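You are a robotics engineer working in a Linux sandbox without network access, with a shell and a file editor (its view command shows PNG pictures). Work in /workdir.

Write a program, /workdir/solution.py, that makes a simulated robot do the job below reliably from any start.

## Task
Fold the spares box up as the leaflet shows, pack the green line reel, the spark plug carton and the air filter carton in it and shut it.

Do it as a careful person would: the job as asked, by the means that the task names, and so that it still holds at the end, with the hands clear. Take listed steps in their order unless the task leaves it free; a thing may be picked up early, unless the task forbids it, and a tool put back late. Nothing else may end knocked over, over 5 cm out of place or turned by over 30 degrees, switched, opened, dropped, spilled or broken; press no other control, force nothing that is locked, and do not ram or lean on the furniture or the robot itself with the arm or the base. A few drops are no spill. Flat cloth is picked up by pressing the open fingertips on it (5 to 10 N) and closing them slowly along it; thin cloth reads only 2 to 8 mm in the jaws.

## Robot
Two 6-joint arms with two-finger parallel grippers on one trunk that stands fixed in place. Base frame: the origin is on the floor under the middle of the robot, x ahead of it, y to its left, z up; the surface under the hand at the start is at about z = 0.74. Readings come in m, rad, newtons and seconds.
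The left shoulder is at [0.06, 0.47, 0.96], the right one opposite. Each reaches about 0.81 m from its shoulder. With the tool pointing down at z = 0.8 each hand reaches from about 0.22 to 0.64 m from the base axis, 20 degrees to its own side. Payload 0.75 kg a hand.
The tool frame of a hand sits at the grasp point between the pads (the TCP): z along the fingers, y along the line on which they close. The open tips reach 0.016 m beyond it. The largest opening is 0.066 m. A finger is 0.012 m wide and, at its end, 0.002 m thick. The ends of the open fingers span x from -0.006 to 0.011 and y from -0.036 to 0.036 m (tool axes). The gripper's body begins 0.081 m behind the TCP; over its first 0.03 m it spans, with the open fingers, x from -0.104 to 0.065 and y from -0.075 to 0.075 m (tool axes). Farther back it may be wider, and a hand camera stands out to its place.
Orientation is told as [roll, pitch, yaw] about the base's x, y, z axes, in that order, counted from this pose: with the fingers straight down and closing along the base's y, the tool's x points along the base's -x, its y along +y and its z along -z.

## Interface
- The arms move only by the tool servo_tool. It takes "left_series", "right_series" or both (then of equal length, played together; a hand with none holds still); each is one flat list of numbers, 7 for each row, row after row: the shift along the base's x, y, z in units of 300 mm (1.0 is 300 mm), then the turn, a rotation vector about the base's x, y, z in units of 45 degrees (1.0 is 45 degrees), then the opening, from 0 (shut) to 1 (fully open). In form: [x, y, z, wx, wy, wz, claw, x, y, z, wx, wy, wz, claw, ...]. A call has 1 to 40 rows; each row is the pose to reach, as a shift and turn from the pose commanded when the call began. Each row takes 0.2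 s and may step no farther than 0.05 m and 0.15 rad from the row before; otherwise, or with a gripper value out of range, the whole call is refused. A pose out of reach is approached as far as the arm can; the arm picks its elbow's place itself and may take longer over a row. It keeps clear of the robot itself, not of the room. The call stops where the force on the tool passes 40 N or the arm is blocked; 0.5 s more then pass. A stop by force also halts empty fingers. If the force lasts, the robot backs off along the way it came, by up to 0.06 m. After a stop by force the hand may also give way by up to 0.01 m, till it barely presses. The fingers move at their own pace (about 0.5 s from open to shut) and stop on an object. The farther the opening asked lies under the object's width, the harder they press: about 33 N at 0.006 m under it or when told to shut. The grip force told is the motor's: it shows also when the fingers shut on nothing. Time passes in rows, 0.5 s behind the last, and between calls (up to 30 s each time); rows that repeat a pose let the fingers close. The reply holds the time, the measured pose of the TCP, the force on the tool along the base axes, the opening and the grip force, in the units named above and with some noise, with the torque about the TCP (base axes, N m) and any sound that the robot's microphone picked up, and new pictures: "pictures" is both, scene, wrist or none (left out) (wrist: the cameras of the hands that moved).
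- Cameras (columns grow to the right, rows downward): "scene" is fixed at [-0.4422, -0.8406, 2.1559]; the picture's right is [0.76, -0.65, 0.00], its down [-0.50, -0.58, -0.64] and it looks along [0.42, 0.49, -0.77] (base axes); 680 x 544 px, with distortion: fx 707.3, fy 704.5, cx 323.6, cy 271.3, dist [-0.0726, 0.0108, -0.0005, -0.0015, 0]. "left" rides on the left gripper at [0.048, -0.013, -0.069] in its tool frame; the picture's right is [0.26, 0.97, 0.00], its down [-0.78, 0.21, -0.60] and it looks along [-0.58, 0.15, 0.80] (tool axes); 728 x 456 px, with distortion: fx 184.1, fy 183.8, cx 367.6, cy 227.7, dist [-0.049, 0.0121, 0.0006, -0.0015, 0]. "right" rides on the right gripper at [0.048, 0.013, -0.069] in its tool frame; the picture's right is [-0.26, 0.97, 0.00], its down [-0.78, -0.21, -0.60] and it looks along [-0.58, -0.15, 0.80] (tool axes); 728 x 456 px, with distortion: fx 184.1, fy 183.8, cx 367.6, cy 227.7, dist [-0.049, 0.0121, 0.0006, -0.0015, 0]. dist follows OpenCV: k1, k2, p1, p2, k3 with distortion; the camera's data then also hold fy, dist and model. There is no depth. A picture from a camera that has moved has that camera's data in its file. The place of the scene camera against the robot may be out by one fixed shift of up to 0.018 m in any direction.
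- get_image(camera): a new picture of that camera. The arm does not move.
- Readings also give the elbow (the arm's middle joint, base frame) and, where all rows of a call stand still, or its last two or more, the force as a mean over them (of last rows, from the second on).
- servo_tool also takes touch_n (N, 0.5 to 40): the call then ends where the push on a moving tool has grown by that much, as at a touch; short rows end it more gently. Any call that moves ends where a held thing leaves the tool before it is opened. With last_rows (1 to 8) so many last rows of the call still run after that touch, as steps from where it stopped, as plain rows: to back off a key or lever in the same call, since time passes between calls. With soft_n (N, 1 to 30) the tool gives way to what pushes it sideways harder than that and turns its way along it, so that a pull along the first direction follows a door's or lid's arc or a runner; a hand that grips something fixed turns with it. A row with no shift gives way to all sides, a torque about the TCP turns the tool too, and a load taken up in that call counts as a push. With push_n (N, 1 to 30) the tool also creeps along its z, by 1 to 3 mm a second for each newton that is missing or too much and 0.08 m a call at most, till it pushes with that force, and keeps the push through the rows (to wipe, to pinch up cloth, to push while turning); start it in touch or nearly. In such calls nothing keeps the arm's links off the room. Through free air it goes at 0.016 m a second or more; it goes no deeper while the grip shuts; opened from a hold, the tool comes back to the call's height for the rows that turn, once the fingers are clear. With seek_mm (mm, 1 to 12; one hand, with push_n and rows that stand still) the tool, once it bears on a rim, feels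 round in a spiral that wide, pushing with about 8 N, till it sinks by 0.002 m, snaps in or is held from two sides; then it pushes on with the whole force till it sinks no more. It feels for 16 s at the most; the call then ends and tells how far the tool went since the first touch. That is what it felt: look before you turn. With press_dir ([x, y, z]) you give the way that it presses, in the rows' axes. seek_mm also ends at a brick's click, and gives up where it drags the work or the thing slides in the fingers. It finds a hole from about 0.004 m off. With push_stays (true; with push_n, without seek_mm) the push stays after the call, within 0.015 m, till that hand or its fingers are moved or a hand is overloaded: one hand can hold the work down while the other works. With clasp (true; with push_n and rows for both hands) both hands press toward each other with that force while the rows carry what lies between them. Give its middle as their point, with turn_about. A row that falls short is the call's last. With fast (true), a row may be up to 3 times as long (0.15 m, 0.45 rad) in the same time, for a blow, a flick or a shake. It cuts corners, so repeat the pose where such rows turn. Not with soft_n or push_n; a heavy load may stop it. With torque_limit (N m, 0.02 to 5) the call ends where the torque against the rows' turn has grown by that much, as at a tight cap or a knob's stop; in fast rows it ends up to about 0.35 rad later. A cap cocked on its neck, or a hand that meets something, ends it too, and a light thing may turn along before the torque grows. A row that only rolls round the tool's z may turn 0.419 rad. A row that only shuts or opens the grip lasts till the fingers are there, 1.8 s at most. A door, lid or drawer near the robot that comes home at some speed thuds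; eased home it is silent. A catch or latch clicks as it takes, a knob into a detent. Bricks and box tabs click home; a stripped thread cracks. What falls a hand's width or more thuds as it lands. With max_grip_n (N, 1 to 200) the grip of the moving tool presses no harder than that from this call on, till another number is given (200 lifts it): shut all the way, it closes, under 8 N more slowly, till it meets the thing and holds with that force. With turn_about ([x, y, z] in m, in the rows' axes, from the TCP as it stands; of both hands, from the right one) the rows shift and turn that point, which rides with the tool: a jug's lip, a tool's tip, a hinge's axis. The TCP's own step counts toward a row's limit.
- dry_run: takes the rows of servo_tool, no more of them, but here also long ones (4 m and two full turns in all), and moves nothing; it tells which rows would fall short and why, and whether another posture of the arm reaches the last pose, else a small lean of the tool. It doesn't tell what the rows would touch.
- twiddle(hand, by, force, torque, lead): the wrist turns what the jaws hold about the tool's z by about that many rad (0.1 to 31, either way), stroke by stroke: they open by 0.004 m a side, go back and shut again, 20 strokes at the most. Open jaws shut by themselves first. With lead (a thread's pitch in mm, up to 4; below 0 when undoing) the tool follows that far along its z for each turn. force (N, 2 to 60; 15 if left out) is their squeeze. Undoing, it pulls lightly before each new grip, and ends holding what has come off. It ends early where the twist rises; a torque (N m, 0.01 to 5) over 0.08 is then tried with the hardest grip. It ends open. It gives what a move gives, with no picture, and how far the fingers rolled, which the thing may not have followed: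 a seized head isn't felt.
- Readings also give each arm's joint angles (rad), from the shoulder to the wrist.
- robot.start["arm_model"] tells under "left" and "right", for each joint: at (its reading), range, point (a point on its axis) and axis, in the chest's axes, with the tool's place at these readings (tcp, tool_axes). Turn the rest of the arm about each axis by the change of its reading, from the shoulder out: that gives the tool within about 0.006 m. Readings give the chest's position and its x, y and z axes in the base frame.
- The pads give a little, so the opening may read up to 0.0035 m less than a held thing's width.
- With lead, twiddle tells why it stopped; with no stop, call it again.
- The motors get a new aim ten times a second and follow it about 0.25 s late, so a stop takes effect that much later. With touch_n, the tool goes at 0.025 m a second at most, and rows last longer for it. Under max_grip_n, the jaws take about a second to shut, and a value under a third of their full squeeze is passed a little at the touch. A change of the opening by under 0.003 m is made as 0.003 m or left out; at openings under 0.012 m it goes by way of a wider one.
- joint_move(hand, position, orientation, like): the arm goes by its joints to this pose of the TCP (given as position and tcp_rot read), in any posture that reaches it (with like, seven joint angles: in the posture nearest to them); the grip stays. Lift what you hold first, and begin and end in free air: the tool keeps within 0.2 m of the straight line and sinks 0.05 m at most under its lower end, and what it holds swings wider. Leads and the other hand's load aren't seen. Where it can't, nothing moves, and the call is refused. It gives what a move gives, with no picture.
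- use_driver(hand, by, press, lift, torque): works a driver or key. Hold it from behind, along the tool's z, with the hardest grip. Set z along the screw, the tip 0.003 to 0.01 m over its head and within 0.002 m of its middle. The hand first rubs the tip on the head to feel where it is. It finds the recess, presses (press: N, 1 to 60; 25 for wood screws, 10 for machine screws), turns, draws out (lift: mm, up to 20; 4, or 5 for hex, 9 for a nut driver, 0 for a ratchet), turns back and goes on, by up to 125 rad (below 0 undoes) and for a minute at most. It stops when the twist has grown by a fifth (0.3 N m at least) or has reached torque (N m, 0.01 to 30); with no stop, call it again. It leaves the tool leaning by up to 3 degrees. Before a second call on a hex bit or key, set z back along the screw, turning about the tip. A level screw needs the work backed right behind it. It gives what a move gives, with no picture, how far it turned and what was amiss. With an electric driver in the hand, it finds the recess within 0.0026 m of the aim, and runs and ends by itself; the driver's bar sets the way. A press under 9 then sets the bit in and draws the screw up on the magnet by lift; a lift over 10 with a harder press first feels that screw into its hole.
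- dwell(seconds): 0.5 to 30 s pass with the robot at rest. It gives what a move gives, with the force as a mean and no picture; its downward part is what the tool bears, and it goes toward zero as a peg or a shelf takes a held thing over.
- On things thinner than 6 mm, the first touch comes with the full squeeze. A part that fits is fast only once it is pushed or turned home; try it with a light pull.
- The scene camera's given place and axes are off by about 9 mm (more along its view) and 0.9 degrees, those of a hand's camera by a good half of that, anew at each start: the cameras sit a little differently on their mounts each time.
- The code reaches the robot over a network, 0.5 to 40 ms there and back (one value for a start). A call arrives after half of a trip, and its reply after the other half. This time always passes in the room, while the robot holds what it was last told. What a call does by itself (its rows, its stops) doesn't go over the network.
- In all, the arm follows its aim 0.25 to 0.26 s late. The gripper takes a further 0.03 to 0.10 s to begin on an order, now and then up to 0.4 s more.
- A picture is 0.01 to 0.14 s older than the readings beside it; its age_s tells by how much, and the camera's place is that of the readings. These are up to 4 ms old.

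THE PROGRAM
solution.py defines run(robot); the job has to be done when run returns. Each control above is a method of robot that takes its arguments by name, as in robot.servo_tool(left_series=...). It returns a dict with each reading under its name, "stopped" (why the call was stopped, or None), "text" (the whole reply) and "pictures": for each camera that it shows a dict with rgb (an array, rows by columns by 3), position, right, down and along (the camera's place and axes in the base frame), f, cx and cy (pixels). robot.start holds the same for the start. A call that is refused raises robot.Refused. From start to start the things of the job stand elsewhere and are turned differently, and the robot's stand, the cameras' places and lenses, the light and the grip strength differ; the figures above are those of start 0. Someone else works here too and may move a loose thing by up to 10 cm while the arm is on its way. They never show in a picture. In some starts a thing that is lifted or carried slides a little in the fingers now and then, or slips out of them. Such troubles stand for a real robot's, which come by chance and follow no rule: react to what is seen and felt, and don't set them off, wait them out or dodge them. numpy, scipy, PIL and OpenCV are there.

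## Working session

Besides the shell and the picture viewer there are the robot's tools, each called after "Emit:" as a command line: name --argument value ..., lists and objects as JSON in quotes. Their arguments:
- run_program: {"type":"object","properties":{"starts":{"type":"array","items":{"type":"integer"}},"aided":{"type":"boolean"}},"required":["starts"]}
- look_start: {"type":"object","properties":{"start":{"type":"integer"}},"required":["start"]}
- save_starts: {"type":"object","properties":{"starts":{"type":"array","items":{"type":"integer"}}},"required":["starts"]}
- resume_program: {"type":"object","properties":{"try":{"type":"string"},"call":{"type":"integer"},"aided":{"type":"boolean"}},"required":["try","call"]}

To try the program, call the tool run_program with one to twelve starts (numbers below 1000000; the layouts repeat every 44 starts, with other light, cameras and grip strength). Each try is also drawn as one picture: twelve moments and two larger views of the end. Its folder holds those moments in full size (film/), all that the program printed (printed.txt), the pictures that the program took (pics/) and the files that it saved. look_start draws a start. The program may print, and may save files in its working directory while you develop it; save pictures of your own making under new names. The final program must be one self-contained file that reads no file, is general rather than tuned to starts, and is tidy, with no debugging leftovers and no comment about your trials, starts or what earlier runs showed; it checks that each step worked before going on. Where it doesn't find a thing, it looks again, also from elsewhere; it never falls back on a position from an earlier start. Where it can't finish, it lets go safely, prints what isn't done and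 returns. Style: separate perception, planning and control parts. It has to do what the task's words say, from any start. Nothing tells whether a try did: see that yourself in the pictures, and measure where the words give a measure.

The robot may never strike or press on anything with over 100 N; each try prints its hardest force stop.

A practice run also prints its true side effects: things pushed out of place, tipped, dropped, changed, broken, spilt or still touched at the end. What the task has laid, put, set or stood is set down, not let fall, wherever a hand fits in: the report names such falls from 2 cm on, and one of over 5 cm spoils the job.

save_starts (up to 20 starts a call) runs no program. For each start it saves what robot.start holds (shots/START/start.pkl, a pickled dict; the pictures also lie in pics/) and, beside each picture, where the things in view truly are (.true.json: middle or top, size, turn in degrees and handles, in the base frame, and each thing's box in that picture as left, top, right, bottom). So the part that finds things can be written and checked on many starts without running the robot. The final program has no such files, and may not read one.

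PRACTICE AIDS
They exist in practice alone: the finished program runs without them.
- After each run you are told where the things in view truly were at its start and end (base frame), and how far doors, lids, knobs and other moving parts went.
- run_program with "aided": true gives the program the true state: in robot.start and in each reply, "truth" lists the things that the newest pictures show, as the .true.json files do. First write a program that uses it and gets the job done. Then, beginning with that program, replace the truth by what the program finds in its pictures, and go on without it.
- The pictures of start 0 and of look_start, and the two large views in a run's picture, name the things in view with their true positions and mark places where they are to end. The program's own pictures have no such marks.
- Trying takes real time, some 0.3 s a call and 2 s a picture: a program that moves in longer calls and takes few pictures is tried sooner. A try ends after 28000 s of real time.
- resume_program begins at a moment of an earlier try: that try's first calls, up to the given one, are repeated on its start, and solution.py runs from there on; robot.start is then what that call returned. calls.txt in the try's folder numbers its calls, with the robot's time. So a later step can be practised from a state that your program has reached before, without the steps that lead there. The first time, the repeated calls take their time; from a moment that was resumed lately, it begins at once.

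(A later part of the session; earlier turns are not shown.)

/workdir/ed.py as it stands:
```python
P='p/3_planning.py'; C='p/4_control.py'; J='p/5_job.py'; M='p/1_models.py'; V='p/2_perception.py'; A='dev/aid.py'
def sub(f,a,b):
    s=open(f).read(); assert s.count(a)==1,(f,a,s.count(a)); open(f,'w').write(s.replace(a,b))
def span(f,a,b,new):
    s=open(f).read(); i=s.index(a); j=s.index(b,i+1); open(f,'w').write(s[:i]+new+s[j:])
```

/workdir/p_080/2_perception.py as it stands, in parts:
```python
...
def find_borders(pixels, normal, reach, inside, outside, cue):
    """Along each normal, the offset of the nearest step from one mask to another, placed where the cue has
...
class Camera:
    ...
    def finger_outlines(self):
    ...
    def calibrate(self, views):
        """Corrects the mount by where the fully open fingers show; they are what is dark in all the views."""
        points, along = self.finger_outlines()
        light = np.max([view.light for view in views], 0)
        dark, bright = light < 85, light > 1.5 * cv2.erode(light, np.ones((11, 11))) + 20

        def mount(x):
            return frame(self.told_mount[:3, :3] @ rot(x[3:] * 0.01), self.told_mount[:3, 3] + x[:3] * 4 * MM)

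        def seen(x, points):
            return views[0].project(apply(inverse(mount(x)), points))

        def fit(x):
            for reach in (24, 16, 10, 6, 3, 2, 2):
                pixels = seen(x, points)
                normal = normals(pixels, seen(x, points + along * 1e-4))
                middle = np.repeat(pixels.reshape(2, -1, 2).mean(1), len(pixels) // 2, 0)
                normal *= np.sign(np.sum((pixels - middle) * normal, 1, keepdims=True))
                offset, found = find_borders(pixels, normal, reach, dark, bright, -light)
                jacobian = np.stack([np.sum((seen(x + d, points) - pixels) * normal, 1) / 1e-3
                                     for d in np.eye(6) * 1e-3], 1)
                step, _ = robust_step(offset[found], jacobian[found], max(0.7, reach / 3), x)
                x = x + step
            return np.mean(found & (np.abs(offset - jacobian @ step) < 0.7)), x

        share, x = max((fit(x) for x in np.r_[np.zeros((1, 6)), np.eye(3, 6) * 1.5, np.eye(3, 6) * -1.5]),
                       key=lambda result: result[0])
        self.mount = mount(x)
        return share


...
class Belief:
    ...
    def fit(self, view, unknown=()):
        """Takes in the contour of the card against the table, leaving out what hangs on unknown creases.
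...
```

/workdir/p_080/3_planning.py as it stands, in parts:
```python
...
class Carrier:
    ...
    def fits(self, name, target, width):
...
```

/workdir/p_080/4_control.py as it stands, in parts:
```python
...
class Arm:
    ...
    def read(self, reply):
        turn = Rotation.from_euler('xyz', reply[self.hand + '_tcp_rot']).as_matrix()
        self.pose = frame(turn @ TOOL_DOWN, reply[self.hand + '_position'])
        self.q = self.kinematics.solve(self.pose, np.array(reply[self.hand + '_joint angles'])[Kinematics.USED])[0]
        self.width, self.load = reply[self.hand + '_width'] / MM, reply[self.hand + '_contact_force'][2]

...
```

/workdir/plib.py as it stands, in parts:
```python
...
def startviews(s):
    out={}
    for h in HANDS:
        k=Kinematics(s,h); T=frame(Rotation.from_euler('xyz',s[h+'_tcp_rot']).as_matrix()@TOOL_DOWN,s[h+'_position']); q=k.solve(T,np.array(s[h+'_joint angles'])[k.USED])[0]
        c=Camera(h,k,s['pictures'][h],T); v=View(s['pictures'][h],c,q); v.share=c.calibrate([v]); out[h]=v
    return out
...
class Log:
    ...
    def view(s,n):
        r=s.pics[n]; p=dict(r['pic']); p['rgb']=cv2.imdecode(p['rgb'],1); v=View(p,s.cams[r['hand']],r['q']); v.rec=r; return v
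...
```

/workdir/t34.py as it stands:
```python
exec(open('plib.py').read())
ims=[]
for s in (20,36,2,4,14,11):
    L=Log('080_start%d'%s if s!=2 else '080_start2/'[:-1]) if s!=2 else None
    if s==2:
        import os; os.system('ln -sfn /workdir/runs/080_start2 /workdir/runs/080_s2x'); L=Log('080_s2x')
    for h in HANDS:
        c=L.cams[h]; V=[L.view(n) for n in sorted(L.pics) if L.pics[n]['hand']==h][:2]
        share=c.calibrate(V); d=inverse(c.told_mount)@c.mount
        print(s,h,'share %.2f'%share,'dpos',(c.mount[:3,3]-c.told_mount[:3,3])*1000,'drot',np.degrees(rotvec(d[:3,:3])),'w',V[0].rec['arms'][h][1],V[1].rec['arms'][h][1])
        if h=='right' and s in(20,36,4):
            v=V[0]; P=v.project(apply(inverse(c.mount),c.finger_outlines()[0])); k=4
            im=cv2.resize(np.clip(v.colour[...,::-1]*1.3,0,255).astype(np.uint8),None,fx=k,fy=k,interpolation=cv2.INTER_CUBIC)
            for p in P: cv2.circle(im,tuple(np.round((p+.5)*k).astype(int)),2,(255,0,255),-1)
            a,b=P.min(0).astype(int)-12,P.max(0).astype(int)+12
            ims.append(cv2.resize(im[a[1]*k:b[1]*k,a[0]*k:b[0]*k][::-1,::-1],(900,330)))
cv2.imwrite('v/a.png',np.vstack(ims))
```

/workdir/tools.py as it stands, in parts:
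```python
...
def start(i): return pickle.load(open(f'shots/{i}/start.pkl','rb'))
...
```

View /workdir/v/a.png

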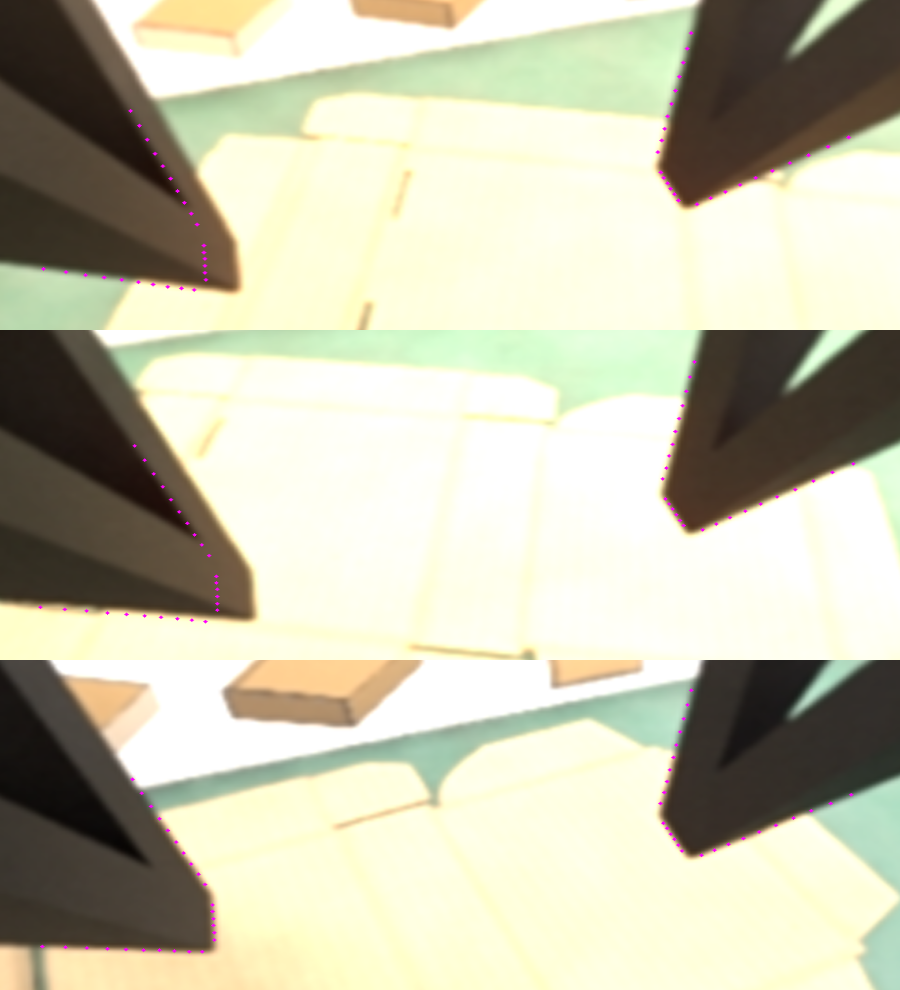

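```bash
cd /workdir && cat > /tmp/e4.py <<'EOF'
exec(open('ed.py').read())
sub(V,'''        """Corrects the mount by where the fully open fingers show; they are what is dark in all the views."""
        points, along = self.finger_outlines()
        light = np.max([view.light for view in views], 0)
        dark, bright = light < 85, light > 1.5 * cv2.erode(light, np.ones((11, 11))) + 20
''','''        """Corrects the mount by where the fully open fingers show; they are what is dark in all the views.
        Returns the share of their outline that fits."""
        points, along = self.finger_outlines()
        light = np.max([view.light for view in views], 0)
''')
sub(V,"""        def fit(x):
            for reach in (24""","""        def fit(x, dark):
            for reach in (24""")
sub(V,"find_borders(pixels, normal, reach, dark, bright, -light)","find_borders(pixels, normal, reach, dark, ~dark, -light)")
sub(V,"""        share, x = max((fit(x) for x in np.r_[np.zeros((1, 6)), np.eye(3, 6) * 1.5, np.eye(3, 6) * -1.5]),
                       key=lambda result: result[0])
""","""        guesses = np.r_[np.zeros((1, 6)), np.eye(3, 6) * 1.5, np.eye(3, 6) * -1.5]
        share, x = max((fit(x, light < level) for level in (105, 85, 125, 65, 150) for x in guesses),
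                       key=lambda result: result[0])
""")
EOF
python3 /tmp/e4.py && cat > t35.py <<'EOF'
exec(open('plib.py').read())
out=[]
for i in list(range(46))+[48,88,92]:
    t=time.time(); V=startviews(tools.start(i))
    out.append('%d:%s'%(i,'/'.join('%.2f'%v.share for v in V.values())))
print(' '.join(out),time.time()-t)
EOF
python3 t35.py; python3 t34.py
```

```text
0:1.00/1.00 1:1.00/1.00 2:1.00/0.94 3:0.98/0.94 4:0.96/0.96 5:0.98/0.98 6:0.96/0.92 7:0.90/1.00 8:1.00/1.00 9:1.00/0.94 10:0.96/1.00 11:0.98/1.00 12:1.00/0.98 13:0.90/1.00 14:1.00/1.00 15:0.96/1.00 16:0.96/0.98 17:1.00/0.98 18:1.00/1.00 19:0.96/0.98 20:1.00/0.98 21:0.98/0.96 22:1.00/0.96 23:1.00/0.98 24:1.00/1.00 25:1.00/1.00 26:1.00/1.00 27:0.96/1.00 28:1.00/1.00 29:0.96/0.96 30:1.00/0.98 31:0.98/1.00 32:1.00/1.00 33:1.00/0.96 34:0.98/0.96 35:0.94/0.98 36:0.98/1.00 37:0.94/1.00 38:0.98/1.00 39:0.96/1.00 40:0.92/0.94 41:1.00/0.88 42:0.96/0.94 43:0.98/0.88 44:1.00/1.00 45:1.00/0.94 48:0.98/0.98 88:0.98/0.96 92:0.94/1.00 0.6112570762634277
20 left share 1.00 dpos [ 2.2 -2.6 -8.3] drot [ 0.2 -0.1  0.1] w 66.0 66.0
20 right share 1.00 dpos [ 5.4  4.1 -8.8] drot [ 0.2  0.2 -0.4] w 66.0 66.0
36 left share 1.00 dpos [ 4.8 -6.9  2.9] drot [ 0.4 -0.2 -0.2] w 66.0 66.0
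36 right share 1.00 dpos [ 2.   2.1 -5. ] drot [0.3 0.1 0.1] w 66.0 66.0
2 left share 0.98 dpos [2.2 0.7 4.7] drot [ 0.2 -0.  -0.3] w 65.9 65.9
2 right share 1.00 dpos [ 2.7 -2.7 -5.5] drot [ 0.  -0.4 -0. ] w 65.9 65.9
4 left share 0.98 dpos [-2.   4.  -1.7] drot [-0.2  0.1  0.2] w 66.0 66.0
4 right share 1.00 dpos [-3.6 -0.7 -1.3] drot [-0.3 -0.1 -0.4] w 66.0 66.0
14 left share 0.98 dpos [-2.4  5.6  2.7] drot [-0.2  0.4  0.3] w 66.0 66.0
14 right share 1.00 dpos [-2.1 -0.   1.4] drot [-0.2 -0.2  0. ] w 66.0 66.0
11 left share 0.98 dpos [-0.   4.   1.8] drot [0.  0.1 0.2] w 65.9 65.9
11 right share 1.00 dpos [-1.4  0.  -2.5] drot [ 0.2 -0.2  0.7] w 65.9 65.9
```

```bash
cd /workdir && f(){ awk -v a=$2 -v b=$3 '$1>=a && $1<=b' runs/080_start$1/dev.txt | sed -E 's/^ *([0-9]+) +[0-9.]+ /\1 /; s/servo //' | grep -av "press:\|withdraw\|land:" | cut -c1-170; echo; }; f 4 221 238; f 4 244 264; f 4 285 302; f 14 243 257; f 2 224 238
```

```text
221 ll_front:1813>flick:1777>settle:1449 l n2 w65.9 F[ 1. -2.  2.] tip[ -1. 137.  17.]  
222 ll_front:1813>flick:1777>settle:1455 l n1 w65.9 F[-2.  1.  0.] tip[ -0. 137.  16.]  
223 ll_front:1813>flick:1777>settle:1455 l n1 w65.9 F[ 2. -2. -2.] tip[ -1. 139.  15.]  
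224 roll_front:1813>flick:1778 l n4 w66.0 F[-6.  8. 13.] tip[  1. 137.   7.]  
225 roll_front:1813>flick:1780 l n10 w66.1 F[-4. 17. -1.] tip[  0. 131.   7.] r n10 w59.9 F[ 0. -9. 15.] tip[ -2. -50.   5.]  
226 roll_front:1813>flick:1783 l n16 w66.0 F[ 0. 10.  7.] tip[ 1. 95. 34.]  inner=74 top=10
227 roll_front:1813>flick:1784 l n8 w65.9 F[ 1.  0. -2.] tip[ -0. 133.  72.] r n8 w59.9 F[ 2.  4. 18.] tip[ -2. -50.   5.]  inner=36 top=1
228 ll_front:1813>flick:1786>arrive:1525 l n1 w65.9 F[ 1.  0. -2.] tip[ -0. 133.  72.]  
229 look l (0.357, -0.009, 8.0, 0) err [ 9.8 -5.5 -1. ] front 2/-0 top 4/1 inner 28/36
230 roll_front:1814>arrive:1525 l n8 w0.0 F[-4.  1.  2.] tip[ 41. 166.  59.]  
231 look l (0.357, -0.009, 8.0, 0) err [ 9.5 -6.  -1. ] top 4/1
232 roll_front:1816>settle:1449 l n2 w0.0 F[-5. 11.  4.] tip[ 42. 169.   8.]  inner=12 top=-4
233 roll_front:1816>settle:1455 l n1 w0.0 F[-6. 12.  4.] tip[ 42. 170.   4.]  inner=9
234 roll_front:1816>settle:1455 l n1 w0.0 F[-4. 10. -1.] tip[ 43. 169.   5.]  
235 roll_front:1817 l n29 w25.5 F[-4.  3.  2.] tip[38. 60. 18.]  inner=32 top=0
236 roll_front:1819 l n13 w1.8 F[-7.  4.  5.] tip[30. 62. 14.]  FFE=91 FS=88
237 roll_front:1820>set_fingers:1460 l n2 w2.3 F[-6.  4.  4.] tip[29. 63. 12.]  FS=89
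237 TROUBLE ding the front 0 the front wall is not pinched double fold:1757>roll_front:1821
237 front@210 42s 0.362 -0.013 7 inner=32 FFE=90 FS=89

244 == folding the front 1
245 rest:1519 l n1 w66.0 F[-0. -1. -1.] tip[  9. 168. 172.]  
246 rest:1519 r n1 w66.0 F[ 2.  2. -1.] tip[ -38. -219.  169.]  
248 look lr (0.362, -0.013, 7.0, 0) err [ 9.2 -4.4 -1.2] front 1/0 top -1/0 inner 31/32
249 arrive:1525 r n17 w60.0 F[-4. -3.  1.] tip[ -1. -49.  79.]  
250 look r (0.362, -0.013, 7.0, 0) err [ 8.5 -4.3 -1.3] 
257 roll_front:1814>arrive:1525 l n5 w0.0 F[-4.  2.  2.] tip[ 44. 166.  54.]  
258 look l (0.364, -0.009, 7.0, 0) err [ 9.5 -7.3 -1.2] 
259 roll_front:1816>settle:1449 l n2 w0.0 F[-3.  2.  4.] tip[ 46. 163.   7.]  inner=7 top=-4
260 roll_front:1816>settle:1455 l n1 w0.0 F[ 3. -1.  3.] tip[ 43. 162.   5.]  inner=6
261 roll_front:1816>settle:1455 l n1 w0.0 F[ 1. -1.  2.] tip[ 42. 162.   5.]  inner=4
262 roll_front:1817 l n30 w25.5 F[-3.  4.  2.] tip[36. 65. 11.]  inner=18 top=-2
263 roll_front:1819 l n13 w1.8 F[-4.  3.  7.] tip[34. 69.  8.]  FFE=89
264 roll_front:1820>set_fingers:1460 l n2 w2.3 F[-4.  4.  3.] tip[34. 69.  7.]  FS=86
264 TROUBLE ding the front 1 the front wall is not pinched double fold:1757>roll_front:1821
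264 front@244 28s 0.362 -0.010 7 inner=18 FFE=89

285 look l (0.365, -0.007, 7.0, 0) err [ 9.2 -7.  -0.2] 
286 roll_front:1816>settle:1449 l n2 w0.0 F[-4.  5.  3.] tip[ 41. 171.   3.]  inner=6 top=-3
287 roll_front:1816>settle:1455 l n1 w0.0 F[-4.  8.  3.] tip[ 41. 170.   1.]  inner=4
288 roll_front:1816>settle:1455 l n1 w0.0 F[ 2.  3. -2.] tip[ 41. 170.   1.]  
289 roll_front:1817 l n30 w26.9 F[-2.  2. 11.] tip[38. 53. 28.]  inner=121 top=15 front=90 FFE=90 NFE=90 FS=84
290 roll_front:1819 l n13 w8.5 F[ 1.  0. 11.] tip[38. 61. 23.]  top=58 front=91 NS=88 FS=88
291 roll_front:1820>set_fingers:1460 l n2 w8.9 F[-2.  1. 12.] tip[39. 61. 22.]  inner=120 top=59
292 roll_front:1823>let_go:1495 r n8 w60.0 F[-1. -1. -2.] tip[  1. -55.  90.]  inner=119 top=60
293 roll_front:1824>arrive:1525 r n7 w50.0 F[-3. -7.  1.] tip[-56.  65.  81.]  
294 look r (0.37, -0.012, 4.0, 0) err [ 3.  -2.7  1. ] front 94/90 FS 84/88 NFE 86/90
295 roll_front:1825>settle:1449 r n1 w0.0 F[0. 1. 2.] tip[-55.  64.  56.]  
296 roll_front:1825>settle:1455 r n1 w0.0 F[-2. -4. -0.] tip[-55.  64.  55.]  
297 roll_front:1825>settle:1455 r n1 w0.0 F[-2. -2. -1.] tip[-55.  66.  57.]  
298 roll_front:1828 r n6 w0.0 F[-2. -4. 16.] tip[-56.  64.  48.]  inner=116 top=63
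299 roll_front:1828 r n3 w0.0 F[-2. -1. 15.] tip[-57.  63.  47.]  inner=112 top=67
300 roll_front:1828 r n3 w0.0 F[ 0.  0. 17.] tip[-57.  63.  46.]  inner=103 top=77
301 roll_front:1828 r n3 w0.0 F[-0.  2. 20.] tip[-56.  62.  46.] click, click inner=100 top=80
301 heard click, click
302 roll_front:1828 r n3 w0.0 F[-1.  4. 23.] tip[-56.  62.  46.]  

243 ll_front:1813>flick:1777>settle:1455 l n1 w66.0 F[ 3. -2. -2.] tip[ -0. 138.  16.]  
244 roll_front:1813>flick:1778 l n4 w66.0 F[-7.  6.  8.] tip[ -1. 137.   5.]  
245 roll_front:1813>flick:1780 l n10 w66.0 F[-2. 14.  0.] tip[  0. 130.   6.] r n10 w59.4 F[ 5. -6. 18.] tip[  1. -51.   5.]  
246 roll_front:1813>flick:1783 l n16 w66.0 F[-1.  9.  5.] tip[-0. 91. 32.]  inner=76 top=12
247 roll_front:1813>flick:1784 l n8 w66.0 F[-0.  1. -2.] tip[  0. 133.  71.] r n8 w59.2 F[ 4.  6. 15.] tip[  0. -52.   6.]  inner=36 top=2
248 ll_front:1813>flick:1786>arrive:1525 l n1 w66.0 F[ 1.  0. -2.] tip[  0. 133.  72.]  
249 look l (0.423, 0.042, 10.0, 0) err [ 3.9 -1.8 -0.2] front 2/0 top 3/2 inner 31/36
250 roll_front:1814>arrive:1525 l n7 w0.0 F[-4.  1.  2.] tip[ 40. 165.  60.]  
251 look l (0.423, 0.042, 10.0, 0) err [ 3.8 -2.1 -0.2] 
252 roll_front:1816>settle:1449 l n2 w0.0 F[-4.  3.  3.] tip[ 44. 161.  10.]  inner=10 top=-2
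253 roll_front:1816>settle:1455 l n1 w0.0 F[ 4. -1. -0.] tip[ 41. 156.  10.]  inner=12
254 roll_front:1816>settle:1455 l n1 w0.0 F[ 6. -3. -1.] tip[ 39. 158.  10.]  inner=10
255 roll_front:1817 l n28 w25.3 F[-5.  3.  2.] tip[37. 67. 12.]  inner=24 top=0
256 roll_front:1819 l n13 w2.0 F[-7.  4.  5.] tip[34. 69. 10.]  FFE=89
257 roll_front:1820>set_fingers:1460 l n2 w2.4 F[-2.  0.  4.] tip[33. 68. 10.]  
257 TROUBLE ding the front 0 the front wall is not pinched double fold:1757>roll_front:1821
257 front@230 43s 0.423 0.040 11 inner=24 FFE=89

224 ll_front:1813>flick:1777>settle:1455 l n1 w65.9 F[-1.  0.  0.] tip[  1. 139.  17.]  
225 roll_front:1813>flick:1778 l n4 w65.9 F[-9. 12. 17.] tip[  2. 139.   7.]  
226 roll_front:1813>flick:1780 l n10 w65.9 F[-2. 16. -0.] tip[  2. 131.   7.] r n10 w60.1 F[ 1. -8. 14.] tip[  1. -48.   5.]  
227 roll_front:1813>flick:1783 l n16 w65.9 F[-0. 11.  8.] tip[ 1. 94. 34.]  inner=19 top=51
228 roll_front:1813>flick:1784 l n8 w65.9 F[ 0.  0. -3.] tip[ -1. 131.  71.] r n8 w59.8 F[ 2.  3. 21.] tip[  0. -48.   5.]  inner=4 top=22
229 ll_front:1813>flick:1786>arrive:1525 l n1 w65.9 F[ 0.  1. -2.] tip[ -1. 131.  71.]  
230 look l (0.361, -0.004, 3.0, 0) err [ 6.8 -4.3 -1.5] front 3/-0 top 3/22 inner 21/4
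230 off [ 7. -4. -2.] inner 21/4 top 3/22
231 roll_front:1814>arrive:1525 l n7 w0.0 F[-5.  2.  1.] tip[ 42. 170.  54.]  
232 look l (0.361, -0.004, 3.0, 0) err [ 6.9 -4.8 -1.6] front 3/-0
233 roll_front:1816>settle:1449 l n2 w0.0 F[-4.  7.  4.] tip[ 41. 168.   5.]  inner=3 top=12
234 roll_front:1816>settle:1455 l n1 w0.0 F[-0.  6.  4.] tip[ 42. 168.   4.]  top=12
235 roll_front:1816>settle:1455 l n1 w0.0 F[-3.  7. -0.] tip[ 42. 168.   4.]  
236 roll_front:1817 l n29 w25.2 F[-3.  3.  8.] tip[42. 59. 25.]  inner=11 top=149 NFE=97 FFE=97 FS=88
237 roll_front:1819 l n13 w2.2 F[-2.  0. 14.] tip[37. 56. 25.]  top=140 NFE=94 front=5 NS=82 FFE=95 FS=92
238 roll_front:1820>set_fingers:1460 l n2 w2.5 F[ 0. -1. 14.] tip[38. 58. 24.]  
238 TROUBLE ding the front 0 the front wall is not pinched double fold:1757>roll_front:1821
238 front@211 44s 0.365 -0.009 0 inner=12 top=140 NFE=93 front=4 FFE=95 FS=92
```

```bash
cd /workdir && f(){ awk -v a=$2 -v b=$3 '$1>=a && $1<=b' runs/080_start$1/dev.txt | sed -E 's/^ *([0-9]+) +[0-9.]+ /\1 /; s/servo //' | grep -av "press:\|withdraw\|land:\|settle:1455\|rest:" | cut -c1-190; echo; }; f 4 560 589; f 14 594 621; f 11 643 660; for s in 4 14 11; do grep -a "flap=" runs/080_start$s/dev.txt | grep -av shut | sed -E 's/^ *([0-9]+) +[0-9.]+ /\1 /; s/servo //' | cut -c1-150; echo; done
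```

```text
560 look lr (0.354, 0.02, 3.0, 0) err [ 9.  -5.7 -1.3] FBE 95/92
560 air filter car@538 39s 0.354 0.020 3 
560 == shutting the box 0
562 look lr (0.354, 0.02, 3.0, 0) err [ 8.9 -5.4 -1.2] back 43/45 lid 33/31 FBE 95/92
563 shut:1873>arrive:1525 l n19 w40.0 F[1. 0. 0.] tip[-0. 97. 83.]  
564 look l (0.354, 0.02, 3.0, 0) err [ 9.5 -6.7 -1.2] FBE 95/92
565 shut:1874>settle:1449 l n4 w15.8 F[-3.  2.  3.] tip[ 2. 75. 47.]  
568 shut:1875 l n3 w15.8 F[-2.  2.  2.] tip[ 2. 68. 47.]  
569 shut:1876 r n22 w0.0 F[ 1. -0.  2.] tip[  -1. -182.   53.]  
570 shut:1877>settle:1449 r n3 w0.0 F[-3. -2.  1.] tip[  -1. -120.   67.]  
573 shut:1878 r n23 w0.0 F[-4. -6.  2.] tip[ -1. -38.  67.]  back=91 lid=57
574 shut:1879 l n25 w15.4 F[ 1.  2. -2.] tip[ 6. 73. 41.]  lid=54 flap=72
575 shut:1881 l n10 w15.3 F[-2.  6. -1.] tip[ 6. 74. 39.] r n10 w0.0 F[-3. -8.  8.] tip[  1. -35.  70.]  NBE=95 FBE=94 lid=52 flap=96
576 shut:1881 l n5 w15.3 F[-2.  6. -0.] tip[ 4. 72. 39.] r n5 w0.0 F[-3. -6. 10.] tip[  1. -32.  68.]  lid=57 flap=104
577 shut:1881 l n5 w15.4 F[ 2. -1. -3.] tip[-0. 71. 38.] r n5 w0.0 F[-3. -5.  8.] tip[  1. -30.  63.]  lid=65 flap=103
578 shut:1881 l n6 w15.3 F[ 3. -2. -6.] tip[-1. 72. 37.] r n6 w0.0 F[ 0. -2. 13.] tip[  0. -29.  59.]  FBE=94 lid=70 flap=101
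579 shut:1883 l n9 w17.5 F[ 3.  0. -6.] tip[-1. 97. 59.]  FBE=92 flap=53
580 shut:1884 r n4 w0.0 F[ 0. -5. 20.] tip[  1. -29.  58.]  lid=73 flap=48
581 shut:1885 l n6 w0.0 F[-2.  3.  1.] tip[-2. 55. 69.]  lid=86 flap=36
582 shut:1886 l n10 w0.0 F[-1.  2. 13.] tip[-4. 56. 45.]  NBE=91 back=87 FBE=92 lid=93 flap=-42
583 shut:1887 r n6 w0.0 F[ 0.  0. -2.] tip[ -2. -31. 103.]  FBE=90
584 shut:1888 l n8 w0.0 F[ 1.  0. -3.] tip[-2. 54. 97.]  NBE=89 back=85 lid=74 flap=-5
587 dwell shut:1890>dwell:1388  
589 look lr (0.357, 0.025, 3.0, 0) err [10.9 -7.5 -1.1] inner 90/93 back 58/52 lid 39/54 flap 59/-2 FBE 95/90 NBE 93/89
589 off [11. -8. -1.] lid 39/54
589 TROUBLE utting the box 0 the back sprang back check:1765
589 shutting the b@560 58s 0.357 0.025 3 NBE=89 back=52 lid=54 flap=-2

594 look lr (0.398, 0.017, 0.0, 0) err [ 1.5  0.  -0.5] top 90/87 back 44/46 lid 35/32 FFE 85/90 FBE 97/92
595 shut:1873>arrive:1525 l n16 w40.0 F[ 0. -0.  2.] tip[-1. 96. 85.]  
596 look l (0.398, 0.017, 0.0, 0) err [ 1.6 -0.6 -0.5] top 90/87 lid 35/32 FFE 85/90 FBE 97/92
597 shut:1874>settle:1449 l n3 w15.8 F[-3.  2.  2.] tip[-1. 77. 48.]  
600 shut:1875 l n3 w15.8 F[-4.  3.  2.] tip[ 1. 68. 45.]  
601 shut:1876 r n20 w0.0 F[ 0. -0.  1.] tip[  -2. -182.   53.]  
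602 shut:1877>settle:1449 r n3 w0.0 F[-4. -2.  2.] tip[  -1. -119.   67.]  
605 shut:1878 r n23 w0.0 F[-4. -5.  3.] tip[  1. -36.  68.]  back=91 lid=60
606 shut:1879 l n21 w15.6 F[-1.  2. -3.] tip[ 2. 70. 38.]  lid=56 flap=83
607 shut:1881 l n8 w15.4 F[-4.  5.  0.] tip[ 1. 71. 38.] r n8 w0.0 F[-1. -2.  6.] tip[  2. -33.  70.]  lid=57 flap=102
608 shut:1881 l n5 w15.4 F[-4.  5.  1.] tip[ 2. 71. 37.] r n5 w0.0 F[-4. -4.  7.] tip[  2. -31.  67.]  lid=61 flap=105
609 shut:1881 l n4 w15.4 F[ 5. -2. -3.] tip[-1. 70. 35.] r n4 w0.0 F[-2. -4.  7.] tip[  2. -30.  63.]  lid=67 flap=103
610 shut:1881 l n6 w15.6 F[ 5. -4. -6.] tip[-1. 70. 36.] r n6 w0.0 F[ 0. -2. 11.] tip[  1. -30.  57.]  lid=76 flap=102
611 shut:1883 l n8 w15.8 F[ 2. -2. -3.] tip[-1. 89. 62.]  NBE=89 back=87 lid=89 FBE=90 flap=90
612 shut:1884 r n4 w0.0 F[ 1. -1. 12.] tip[ -4. -31.  45.]  back=89 lid=94 flap=86
613 shut:1885 l n5 w0.0 F[-3.  3.  1.] tip[-6. 53. 66.]  
614 shut:1886 l n10 w0.0 F[-5.  5. 15.] tip[-8. 56. 41.]  back=88 lid=95 flap=85
615 shut:1887 r n6 w0.0 F[ 0. -0. -3.] tip[ -0. -34. 101.]  flap=84
616 shut:1888 l n8 w0.0 F[-0.  0. -3.] tip[-2. 52. 94.]  
619 dwell shut:1890>dwell:1388  
621 look lr (0.396, 0.017, 0.0, 0) err [ 0.8  0.4 -0.4] top 91/87 back 88/87 lid 92/95 flap 63/84 FFE 85/90 FBE 97/90 NBE 93/89
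621 shutting the b@592 55s 0.396 0.017 0 NBE=89 back=87 lid=95 FBE=90 flap=84
621 END t=1047 pics=124

643 look lr (0.336, 0.026, 11.0, 0) err [-4.3  2.5  0.2] back 45/46 lid 30/28 FFE 85/90 NFE 85/90 NBE 98/94
644 shut:1873>arrive:1525 l n25 w40.2 F[ 1. -0.  1.] tip[ 1. 98. 83.]  
645 look l (0.336, 0.026, 11.0, 0) err [-4.4  1.1  0.2] FFE 85/90 NFE 85/90
646 shut:1874>settle:1449 l n4 w15.6 F[-1.  3.  2.] tip[ 1. 77. 46.]  
648 shut:1875 l n3 w15.6 F[-2.  3.  1.] tip[ 1. 69. 46.]  
649 shut:1876 r n20 w0.0 F[0. 0. 2.] tip[   0. -183.   52.]  
650 shut:1877>settle:1449 r n3 w0.0 F[-1. -1. -2.] tip[  -1. -122.   67.]  
652 shut:1878 r n25 w0.0 F[-4. -6.  4.] tip[  0. -36.  66.]  back=91 lid=60
653 shut:1879 l n34 w15.2 F[ 4.  0. -3.] tip[ 4. 70. 41.]  lid=57 flap=86
654 shut:1881 l n13 w15.2 F[-2.  7.  1.] tip[ 1. 69. 40.] r n13 w0.0 F[-1. -5.  6.] tip[  1. -33.  68.]  flap=103
655 shut:1881 l n5 w15.2 F[-2.  5.  0.] tip[-0. 69. 39.] r n5 w0.0 F[-3. -6.  8.] tip[  1. -30.  66.]  lid=61 flap=108
656 shut:1881 l n5 w15.2 F[ 3. -1. -4.] tip[-1. 70. 38.] r n5 w0.0 F[-2. -6. 11.] tip[  1. -28.  62.]  lid=67 flap=104
657 shut:1881 l n9 w15.2 F[ 3. -1. -4.] tip[-1. 69. 39.] r n9 w0.0 F[ 2. -2.  7.] tip[  1. -29.  53.]  back=89 lid=83
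658 shut:1883 l n19 w15.6 F[ 2. -3. -2.] tip[-1. 88. 65.]  back=87 NBE=89 lid=95 FBE=90 flap=85
659 shut:1884 r n4 w0.0 F[ 0. -2. 14.] tip[ -3. -29.  47.]  back=88 lid=94 flap=86
660 shut:1885 l n17 w0.0 F[-3.  3.  1.] tip[-3. 54. 69.]  

452 bend:1790>flick:1783 r n13 w66.0 F[ 1. -5.  2.] tip[  -1. -223.   44.]  flap=80
453 bend:1790>flick:1784 l n7 w59.7 F[ 5. -9. 22.] tip[  -3. -138.    6.] r n7 w66.0 F[-1. -1. -3.] tip[  -0. -257.   73.]  flap=38
459 bend:1793 l n15 w59.6 F[ 2. -1. 15.] tip[  -3. -137.    6.] r n15 w47.1 F[-0. -5.  0.] tip[  -0. -220.   29.]  flap=103
460 dwell bend:1794>dwell:1388  flap=104
461 bend:1795 r n6 w66.0 F[-0. -0. -3.] tip[   0. -242.   83.]  flap=59
466 flap@437 49s 0.354 0.019 2 flap=59
481 raise_back:1844 r n21 w1.8 F[-4. -7.  2.] tip[   2. -186.  129.]  lid=45 flap=65
483 raise_back:1846 r n11 w23.8 F[-0.  0. -2.] tip[   1. -240.  118.]  lid=21 flap=59
485 raise_back:1849 r n21 w0.0 F[-3. -5.  6.] tip[   3. -143.   31.]  front=90 back=2 lid=56 flap=74
486 raise_back:1850 r n27 w0.0 F[-1. -4.  5.] tip[ -3. -41.  70.]  back=88 lid=57 flap=59

463 bend:1790>flick:1783 r n13 w66.0 F[-2. -2. -1.] tip[ -14. -207.   47.]  flap=35
470 bend:1793 l n16 w59.4 F[ 3. -2. 17.] tip[  -1. -141.    5.] r n16 w46.4 F[-1. -5.  1.] tip[  -2. -217.   33.]  flap=112
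471 dwell bend:1794>dwell:1388  flap=114
472 bend:1795 r n6 w66.0 F[-1.  1. -2.] tip[  -3. -244.   87.]  flap=65
477 flap@447 50s 0.420 0.062 -1 flap=65
509 raise_back:1842>set_fingers:1460 r n3 w2.0 F[1. 1. 3.] tip[  -0. -255.   12.]  flap=64
510 raise_back:1844 r n18 w2.0 F[-6. -8.  3.] tip[   1. -185.  123.]  back=3 lid=52 flap=70
512 raise_back:1846 r n11 w24.0 F[ 0.  1. -2.] tip[  -0. -234.  115.]  lid=24 flap=65
514 raise_back:1849 r n22 w0.0 F[-4. -4.  5.] tip[   3. -143.   31.]  back=1 lid=59 flap=72
515 raise_back:1850 r n27 w0.0 F[-1. -4.  4.] tip[ -2. -41.  66.]  back=91 flap=65

535 bend:1790>flick:1783 r n13 w65.9 F[ 2. -5. -0.] tip[  -0. -214.   45.]  flap=91
536 bend:1790>flick:1784 l n7 w59.7 F[ 4. -8. 22.] tip[  -2. -139.    5.] r n7 w65.9 F[-1.  0. -2.] tip[   0. -254.   71.]  flap=44
541 bend:1793 l n15 w59.7 F[ 4. -4. 15.] tip[  -3. -140.    5.] r n15 w47.2 F[-0. -4.  2.] tip[  -1. -216.   30.]  flap=112
542 dwell bend:1794>dwell:1388  flap=114
543 bend:1795 r n6 w65.9 F[-0.  1. -2.] tip[   0. -243.   86.]  flap=65
548 flap@521 49s 0.332 0.028 11 flap=65
563 raise_back:1844 r n17 w2.0 F[-2. -7.  2.] tip[   1. -186.  125.]  lid=45 flap=71
565 raise_back:1846 r n11 w23.8 F[-0.  0. -2.] tip[  -1. -235.  116.]  lid=20 flap=65
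567 raise_back:1849 r n20 w0.0 F[-4. -6.  5.] tip[   2. -142.   32.]  front=91 back=3 lid=56 flap=74
568 raise_back:1850 r n27 w0.0 F[-3. -5.  4.] tip[ -3. -40.  70.]  back=91 lid=53 flap=66
```

```bash
cd /workdir && f(){ awk -v a=$2 -v b=$3 '$1>=a && $1<=b' runs/080_start$1/dev.txt | sed -E 's/^ *([0-9]+) +[0-9.]+ /\1 /; s/servo //' | grep -av "press:\|withdraw\|land:\|settle:14\|rest:\|arrive:" | cut -c1-190; echo; }; f 11 448 483; f 11 498 514; f 11 318 328; f 14 290 300; f 14 431 437
```

```text
450 look r (0.35, 0.026, 4.0, 0) err [-3.   3.4 -0.3] FBE 96/93
453 bend:1790>flick:1778 r n4 w65.9 F[ -8. -13.  24.] tip[ -87. -181.    5.]  
454 bend:1790>flick:1780 l n10 w47.2 F[14. -8. 22.] tip[  15. -157.    4.] r n10 w65.9 F[-15.  -5.  -1.] tip[ -81. -181.    7.]  
455 bend:1790>flick:1783 r n13 w65.5 F[-1.  0. -3.] tip[ -41. -184.   44.]  
456 bend:1790>flick:1784 l n7 w47.6 F[ 3. -8. 15.] tip[  15. -155.    5.] r n7 w65.5 F[ 0.  0. -3.] tip[ -81. -179.   71.]  
458 look r (0.349, 0.026, 4.0, 0) err [-2.7  4.6 -0.3] FBE 96/93 NW 7/0
461 bend:1790>flick:1778 r n4 w65.9 F[ -7. -10.  21.] tip[ -87. -179.    6.]  
462 bend:1790>flick:1780 l n10 w47.6 F[11. -3. 17.] tip[  13. -155.    5.] r n10 w65.9 F[-16.  -2.  -1.] tip[ -79. -180.    8.]  
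463 bend:1790>flick:1783 r n13 w65.5 F[-1.  0. -3.] tip[ -35. -185.   45.]  
464 bend:1790>flick:1784 l n7 w47.6 F[ 4. -8. 15.] tip[  12. -154.    5.] r n7 w65.5 F[ 0. -1. -3.] tip[ -82. -180.   70.]  
466 look r (0.346, 0.028, 5.0, 0) err [-3.   3.9 -0.2] FBE 96/93 NW 5/0
469 bend:1790>flick:1778 r n4 w65.9 F[ -6. -10.  20.] tip[ -85. -179.    5.]  
470 bend:1790>flick:1780 l n10 w47.6 F[12. -1. 18.] tip[   9. -154.    5.] r n10 w65.9 F[-18.  -5.  -1.] tip[ -77. -180.    8.]  NW=1
471 bend:1790>flick:1783 r n14 w65.5 F[ 0. -0. -3.] tip[ -28. -186.   46.]  NW=0
472 bend:1790>flick:1784 l n7 w47.6 F[ 2. -7. 14.] tip[   7. -153.    5.] r n7 w65.5 F[-1.  0. -3.] tip[ -81. -180.   69.]  
474 look r (0.341, 0.03, 8.0, 0) err [-3.6  4.6 -0.6] FBE 96/93 NW 7/0
478 bend:1790>flick:1778 r n4 w65.9 F[ -7. -10.  18.] tip[ -84. -179.    6.]  
479 bend:1790>flick:1780 l n11 w48.0 F[10. -1. 18.] tip[  -3. -154.    4.] r n11 w65.5 F[ 0.  1. -2.] tip[ -47. -185.   16.]  
480 bend:1790>flick:1784 l n6 w48.0 F[ 2. -8. 15.] tip[  -5. -154.    5.] r n6 w65.5 F[ 0.  1. -3.] tip[ -81. -178.   70.]  
482 look r (0.333, 0.03, 10.0, 0) err [-3.6  4.3 -0.3] FBE 96/93 NW 9/0
482 TROUBLE  the near wing 0 an edge will not lift fold:1757>bend:1790>flick:1776
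482 near wing@406 104s 0.333 0.030 10 

503 look r (0.334, 0.028, 10.0, 0) err [-3.3  4.1 -0.3] FBE 96/93
506 bend:1790>flick:1778 r n4 w65.9 F[ -7. -12.  22.] tip[ -86. -180.    6.]  
507 bend:1790>flick:1780 l n10 w48.0 F[10. -2. 22.] tip[  14. -157.    5.] r n10 w65.9 F[-17.  -6.  -0.] tip[ -81. -181.    6.]  NW=1
508 bend:1790>flick:1783 r n13 w65.5 F[ 0.  0. -2.] tip[ -41. -185.   43.]  NW=10
509 bend:1790>flick:1784 l n7 w48.0 F[ 3. -9. 13.] tip[  14. -157.    5.] r n7 w65.5 F[-0. -1. -2.] tip[ -82. -179.   70.]  
511 look r (0.334, 0.028, 10.0, 0) err [-3.4  3.7 -0.2] FBE 96/93 NW 16/10
514 bend:1793 l n23 w48.0 F[ 7. -7. 15.] tip[  14. -155.    5.] r n23 w30.8 F[-5. -4. 10.] tip[ -33. -179.    9.]  NW=172

318 roll_front:1828 r n3 w0.0 F[-4. -5. 16.] tip[-58.  63.  45.]  
319 roll_front:1828 r n3 w0.0 F[-0.  2. 18.] tip[-58.  63.  45.]  
320 roll_front:1828 r n3 w0.0 F[-2. -0. 21.] tip[-58.  63.  45.]  top=62
321 roll_front:1828 r n3 w0.0 F[-2.  0. 23.] tip[-58.  63.  45.]  inner=116 top=64
322 roll_front:1828 r n3 w0.0 F[ 1.  5. 26.] tip[-57.  62.  43.]  inner=102 top=79 NS=89 FS=89
323 roll_front:1828 r n3 w0.0 F[ 2.  6. 29.] tip[-57.  62.  43.] click, click inner=100 top=80
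323 heard click, click
324 roll_front:1828 r n3 w0.0 F[-1.  1. 31.] tip[-57.  62.  43.]  inner=100 top=81
325 roll_front:1831 r n9 w0.0 F[ 1.  1. -3.] tip[-55.  66.  85.]  inner=99
327 roll_front:1833>set_fingers:1460 l n3 w29.6 F[-1.  1.  0.] tip[46. 67. 21.]  top=80
328 roll_front:1834>lift:1506 l n5 w29.6 F[-0.  1. -3.] tip[36. 75. 67.]  

291 roll_front:1828 r n6 w0.0 F[-2. -0. 17.] tip[-56.  65.  48.]  inner=118 top=62
292 roll_front:1828 r n3 w0.0 F[-4. -4. 19.] tip[-56.  65.  48.]  inner=116 top=64
293 roll_front:1828 r n3 w0.0 F[-3. -2. 20.] tip[-56.  64.  48.]  inner=107 top=73
294 roll_front:1828 r n3 w0.0 F[ 1.  4. 24.] tip[-56.  64.  47.] click, click inner=100 top=80
294 heard click, click
295 roll_front:1828 r n3 w0.0 F[-1.  2. 27.] tip[-56.  64.  47.]  
296 roll_front:1828 r n3 w0.0 F[-0.  4. 29.] tip[-56.  64.  47.]  inner=99 top=82
297 roll_front:1828 r n3 w0.0 F[-4. -2. 30.] tip[-56.  63.  47.]  inner=95 top=85
298 roll_front:1828 r n3 w0.0 F[-0.  6. 32.] tip[-56.  63.  47.]  inner=93 top=88
299 roll_front:1831 r n9 w0.0 F[ 2.  1. -2.] tip[-55.  66.  82.]  inner=92 top=89

432 bend:1790>flick:1778 r n4 w66.0 F[-7. -8. 15.] tip[ -87. -179.    6.]  
433 bend:1790>flick:1780 l n10 w46.6 F[11. -2. 23.] tip[  15. -154.    4.] r n10 w66.0 F[-16.   1.  -2.] tip[ -81. -181.    6.]  
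434 bend:1790>flick:1783 r n13 w66.0 F[-1. -0. -0.] tip[ -34. -191.   48.]  NW=37
435 bend:1790>flick:1784 l n7 w47.5 F[ 0. -4. 16.] tip[  16. -154.    5.] r n7 w66.0 F[ 0. -1. -2.] tip[ -82. -181.   70.]  
437 look r (0.424, 0.06, -2.0, 0) err [ 2.2 -0.2 -0.6] top 91/87 NW 37/37
```

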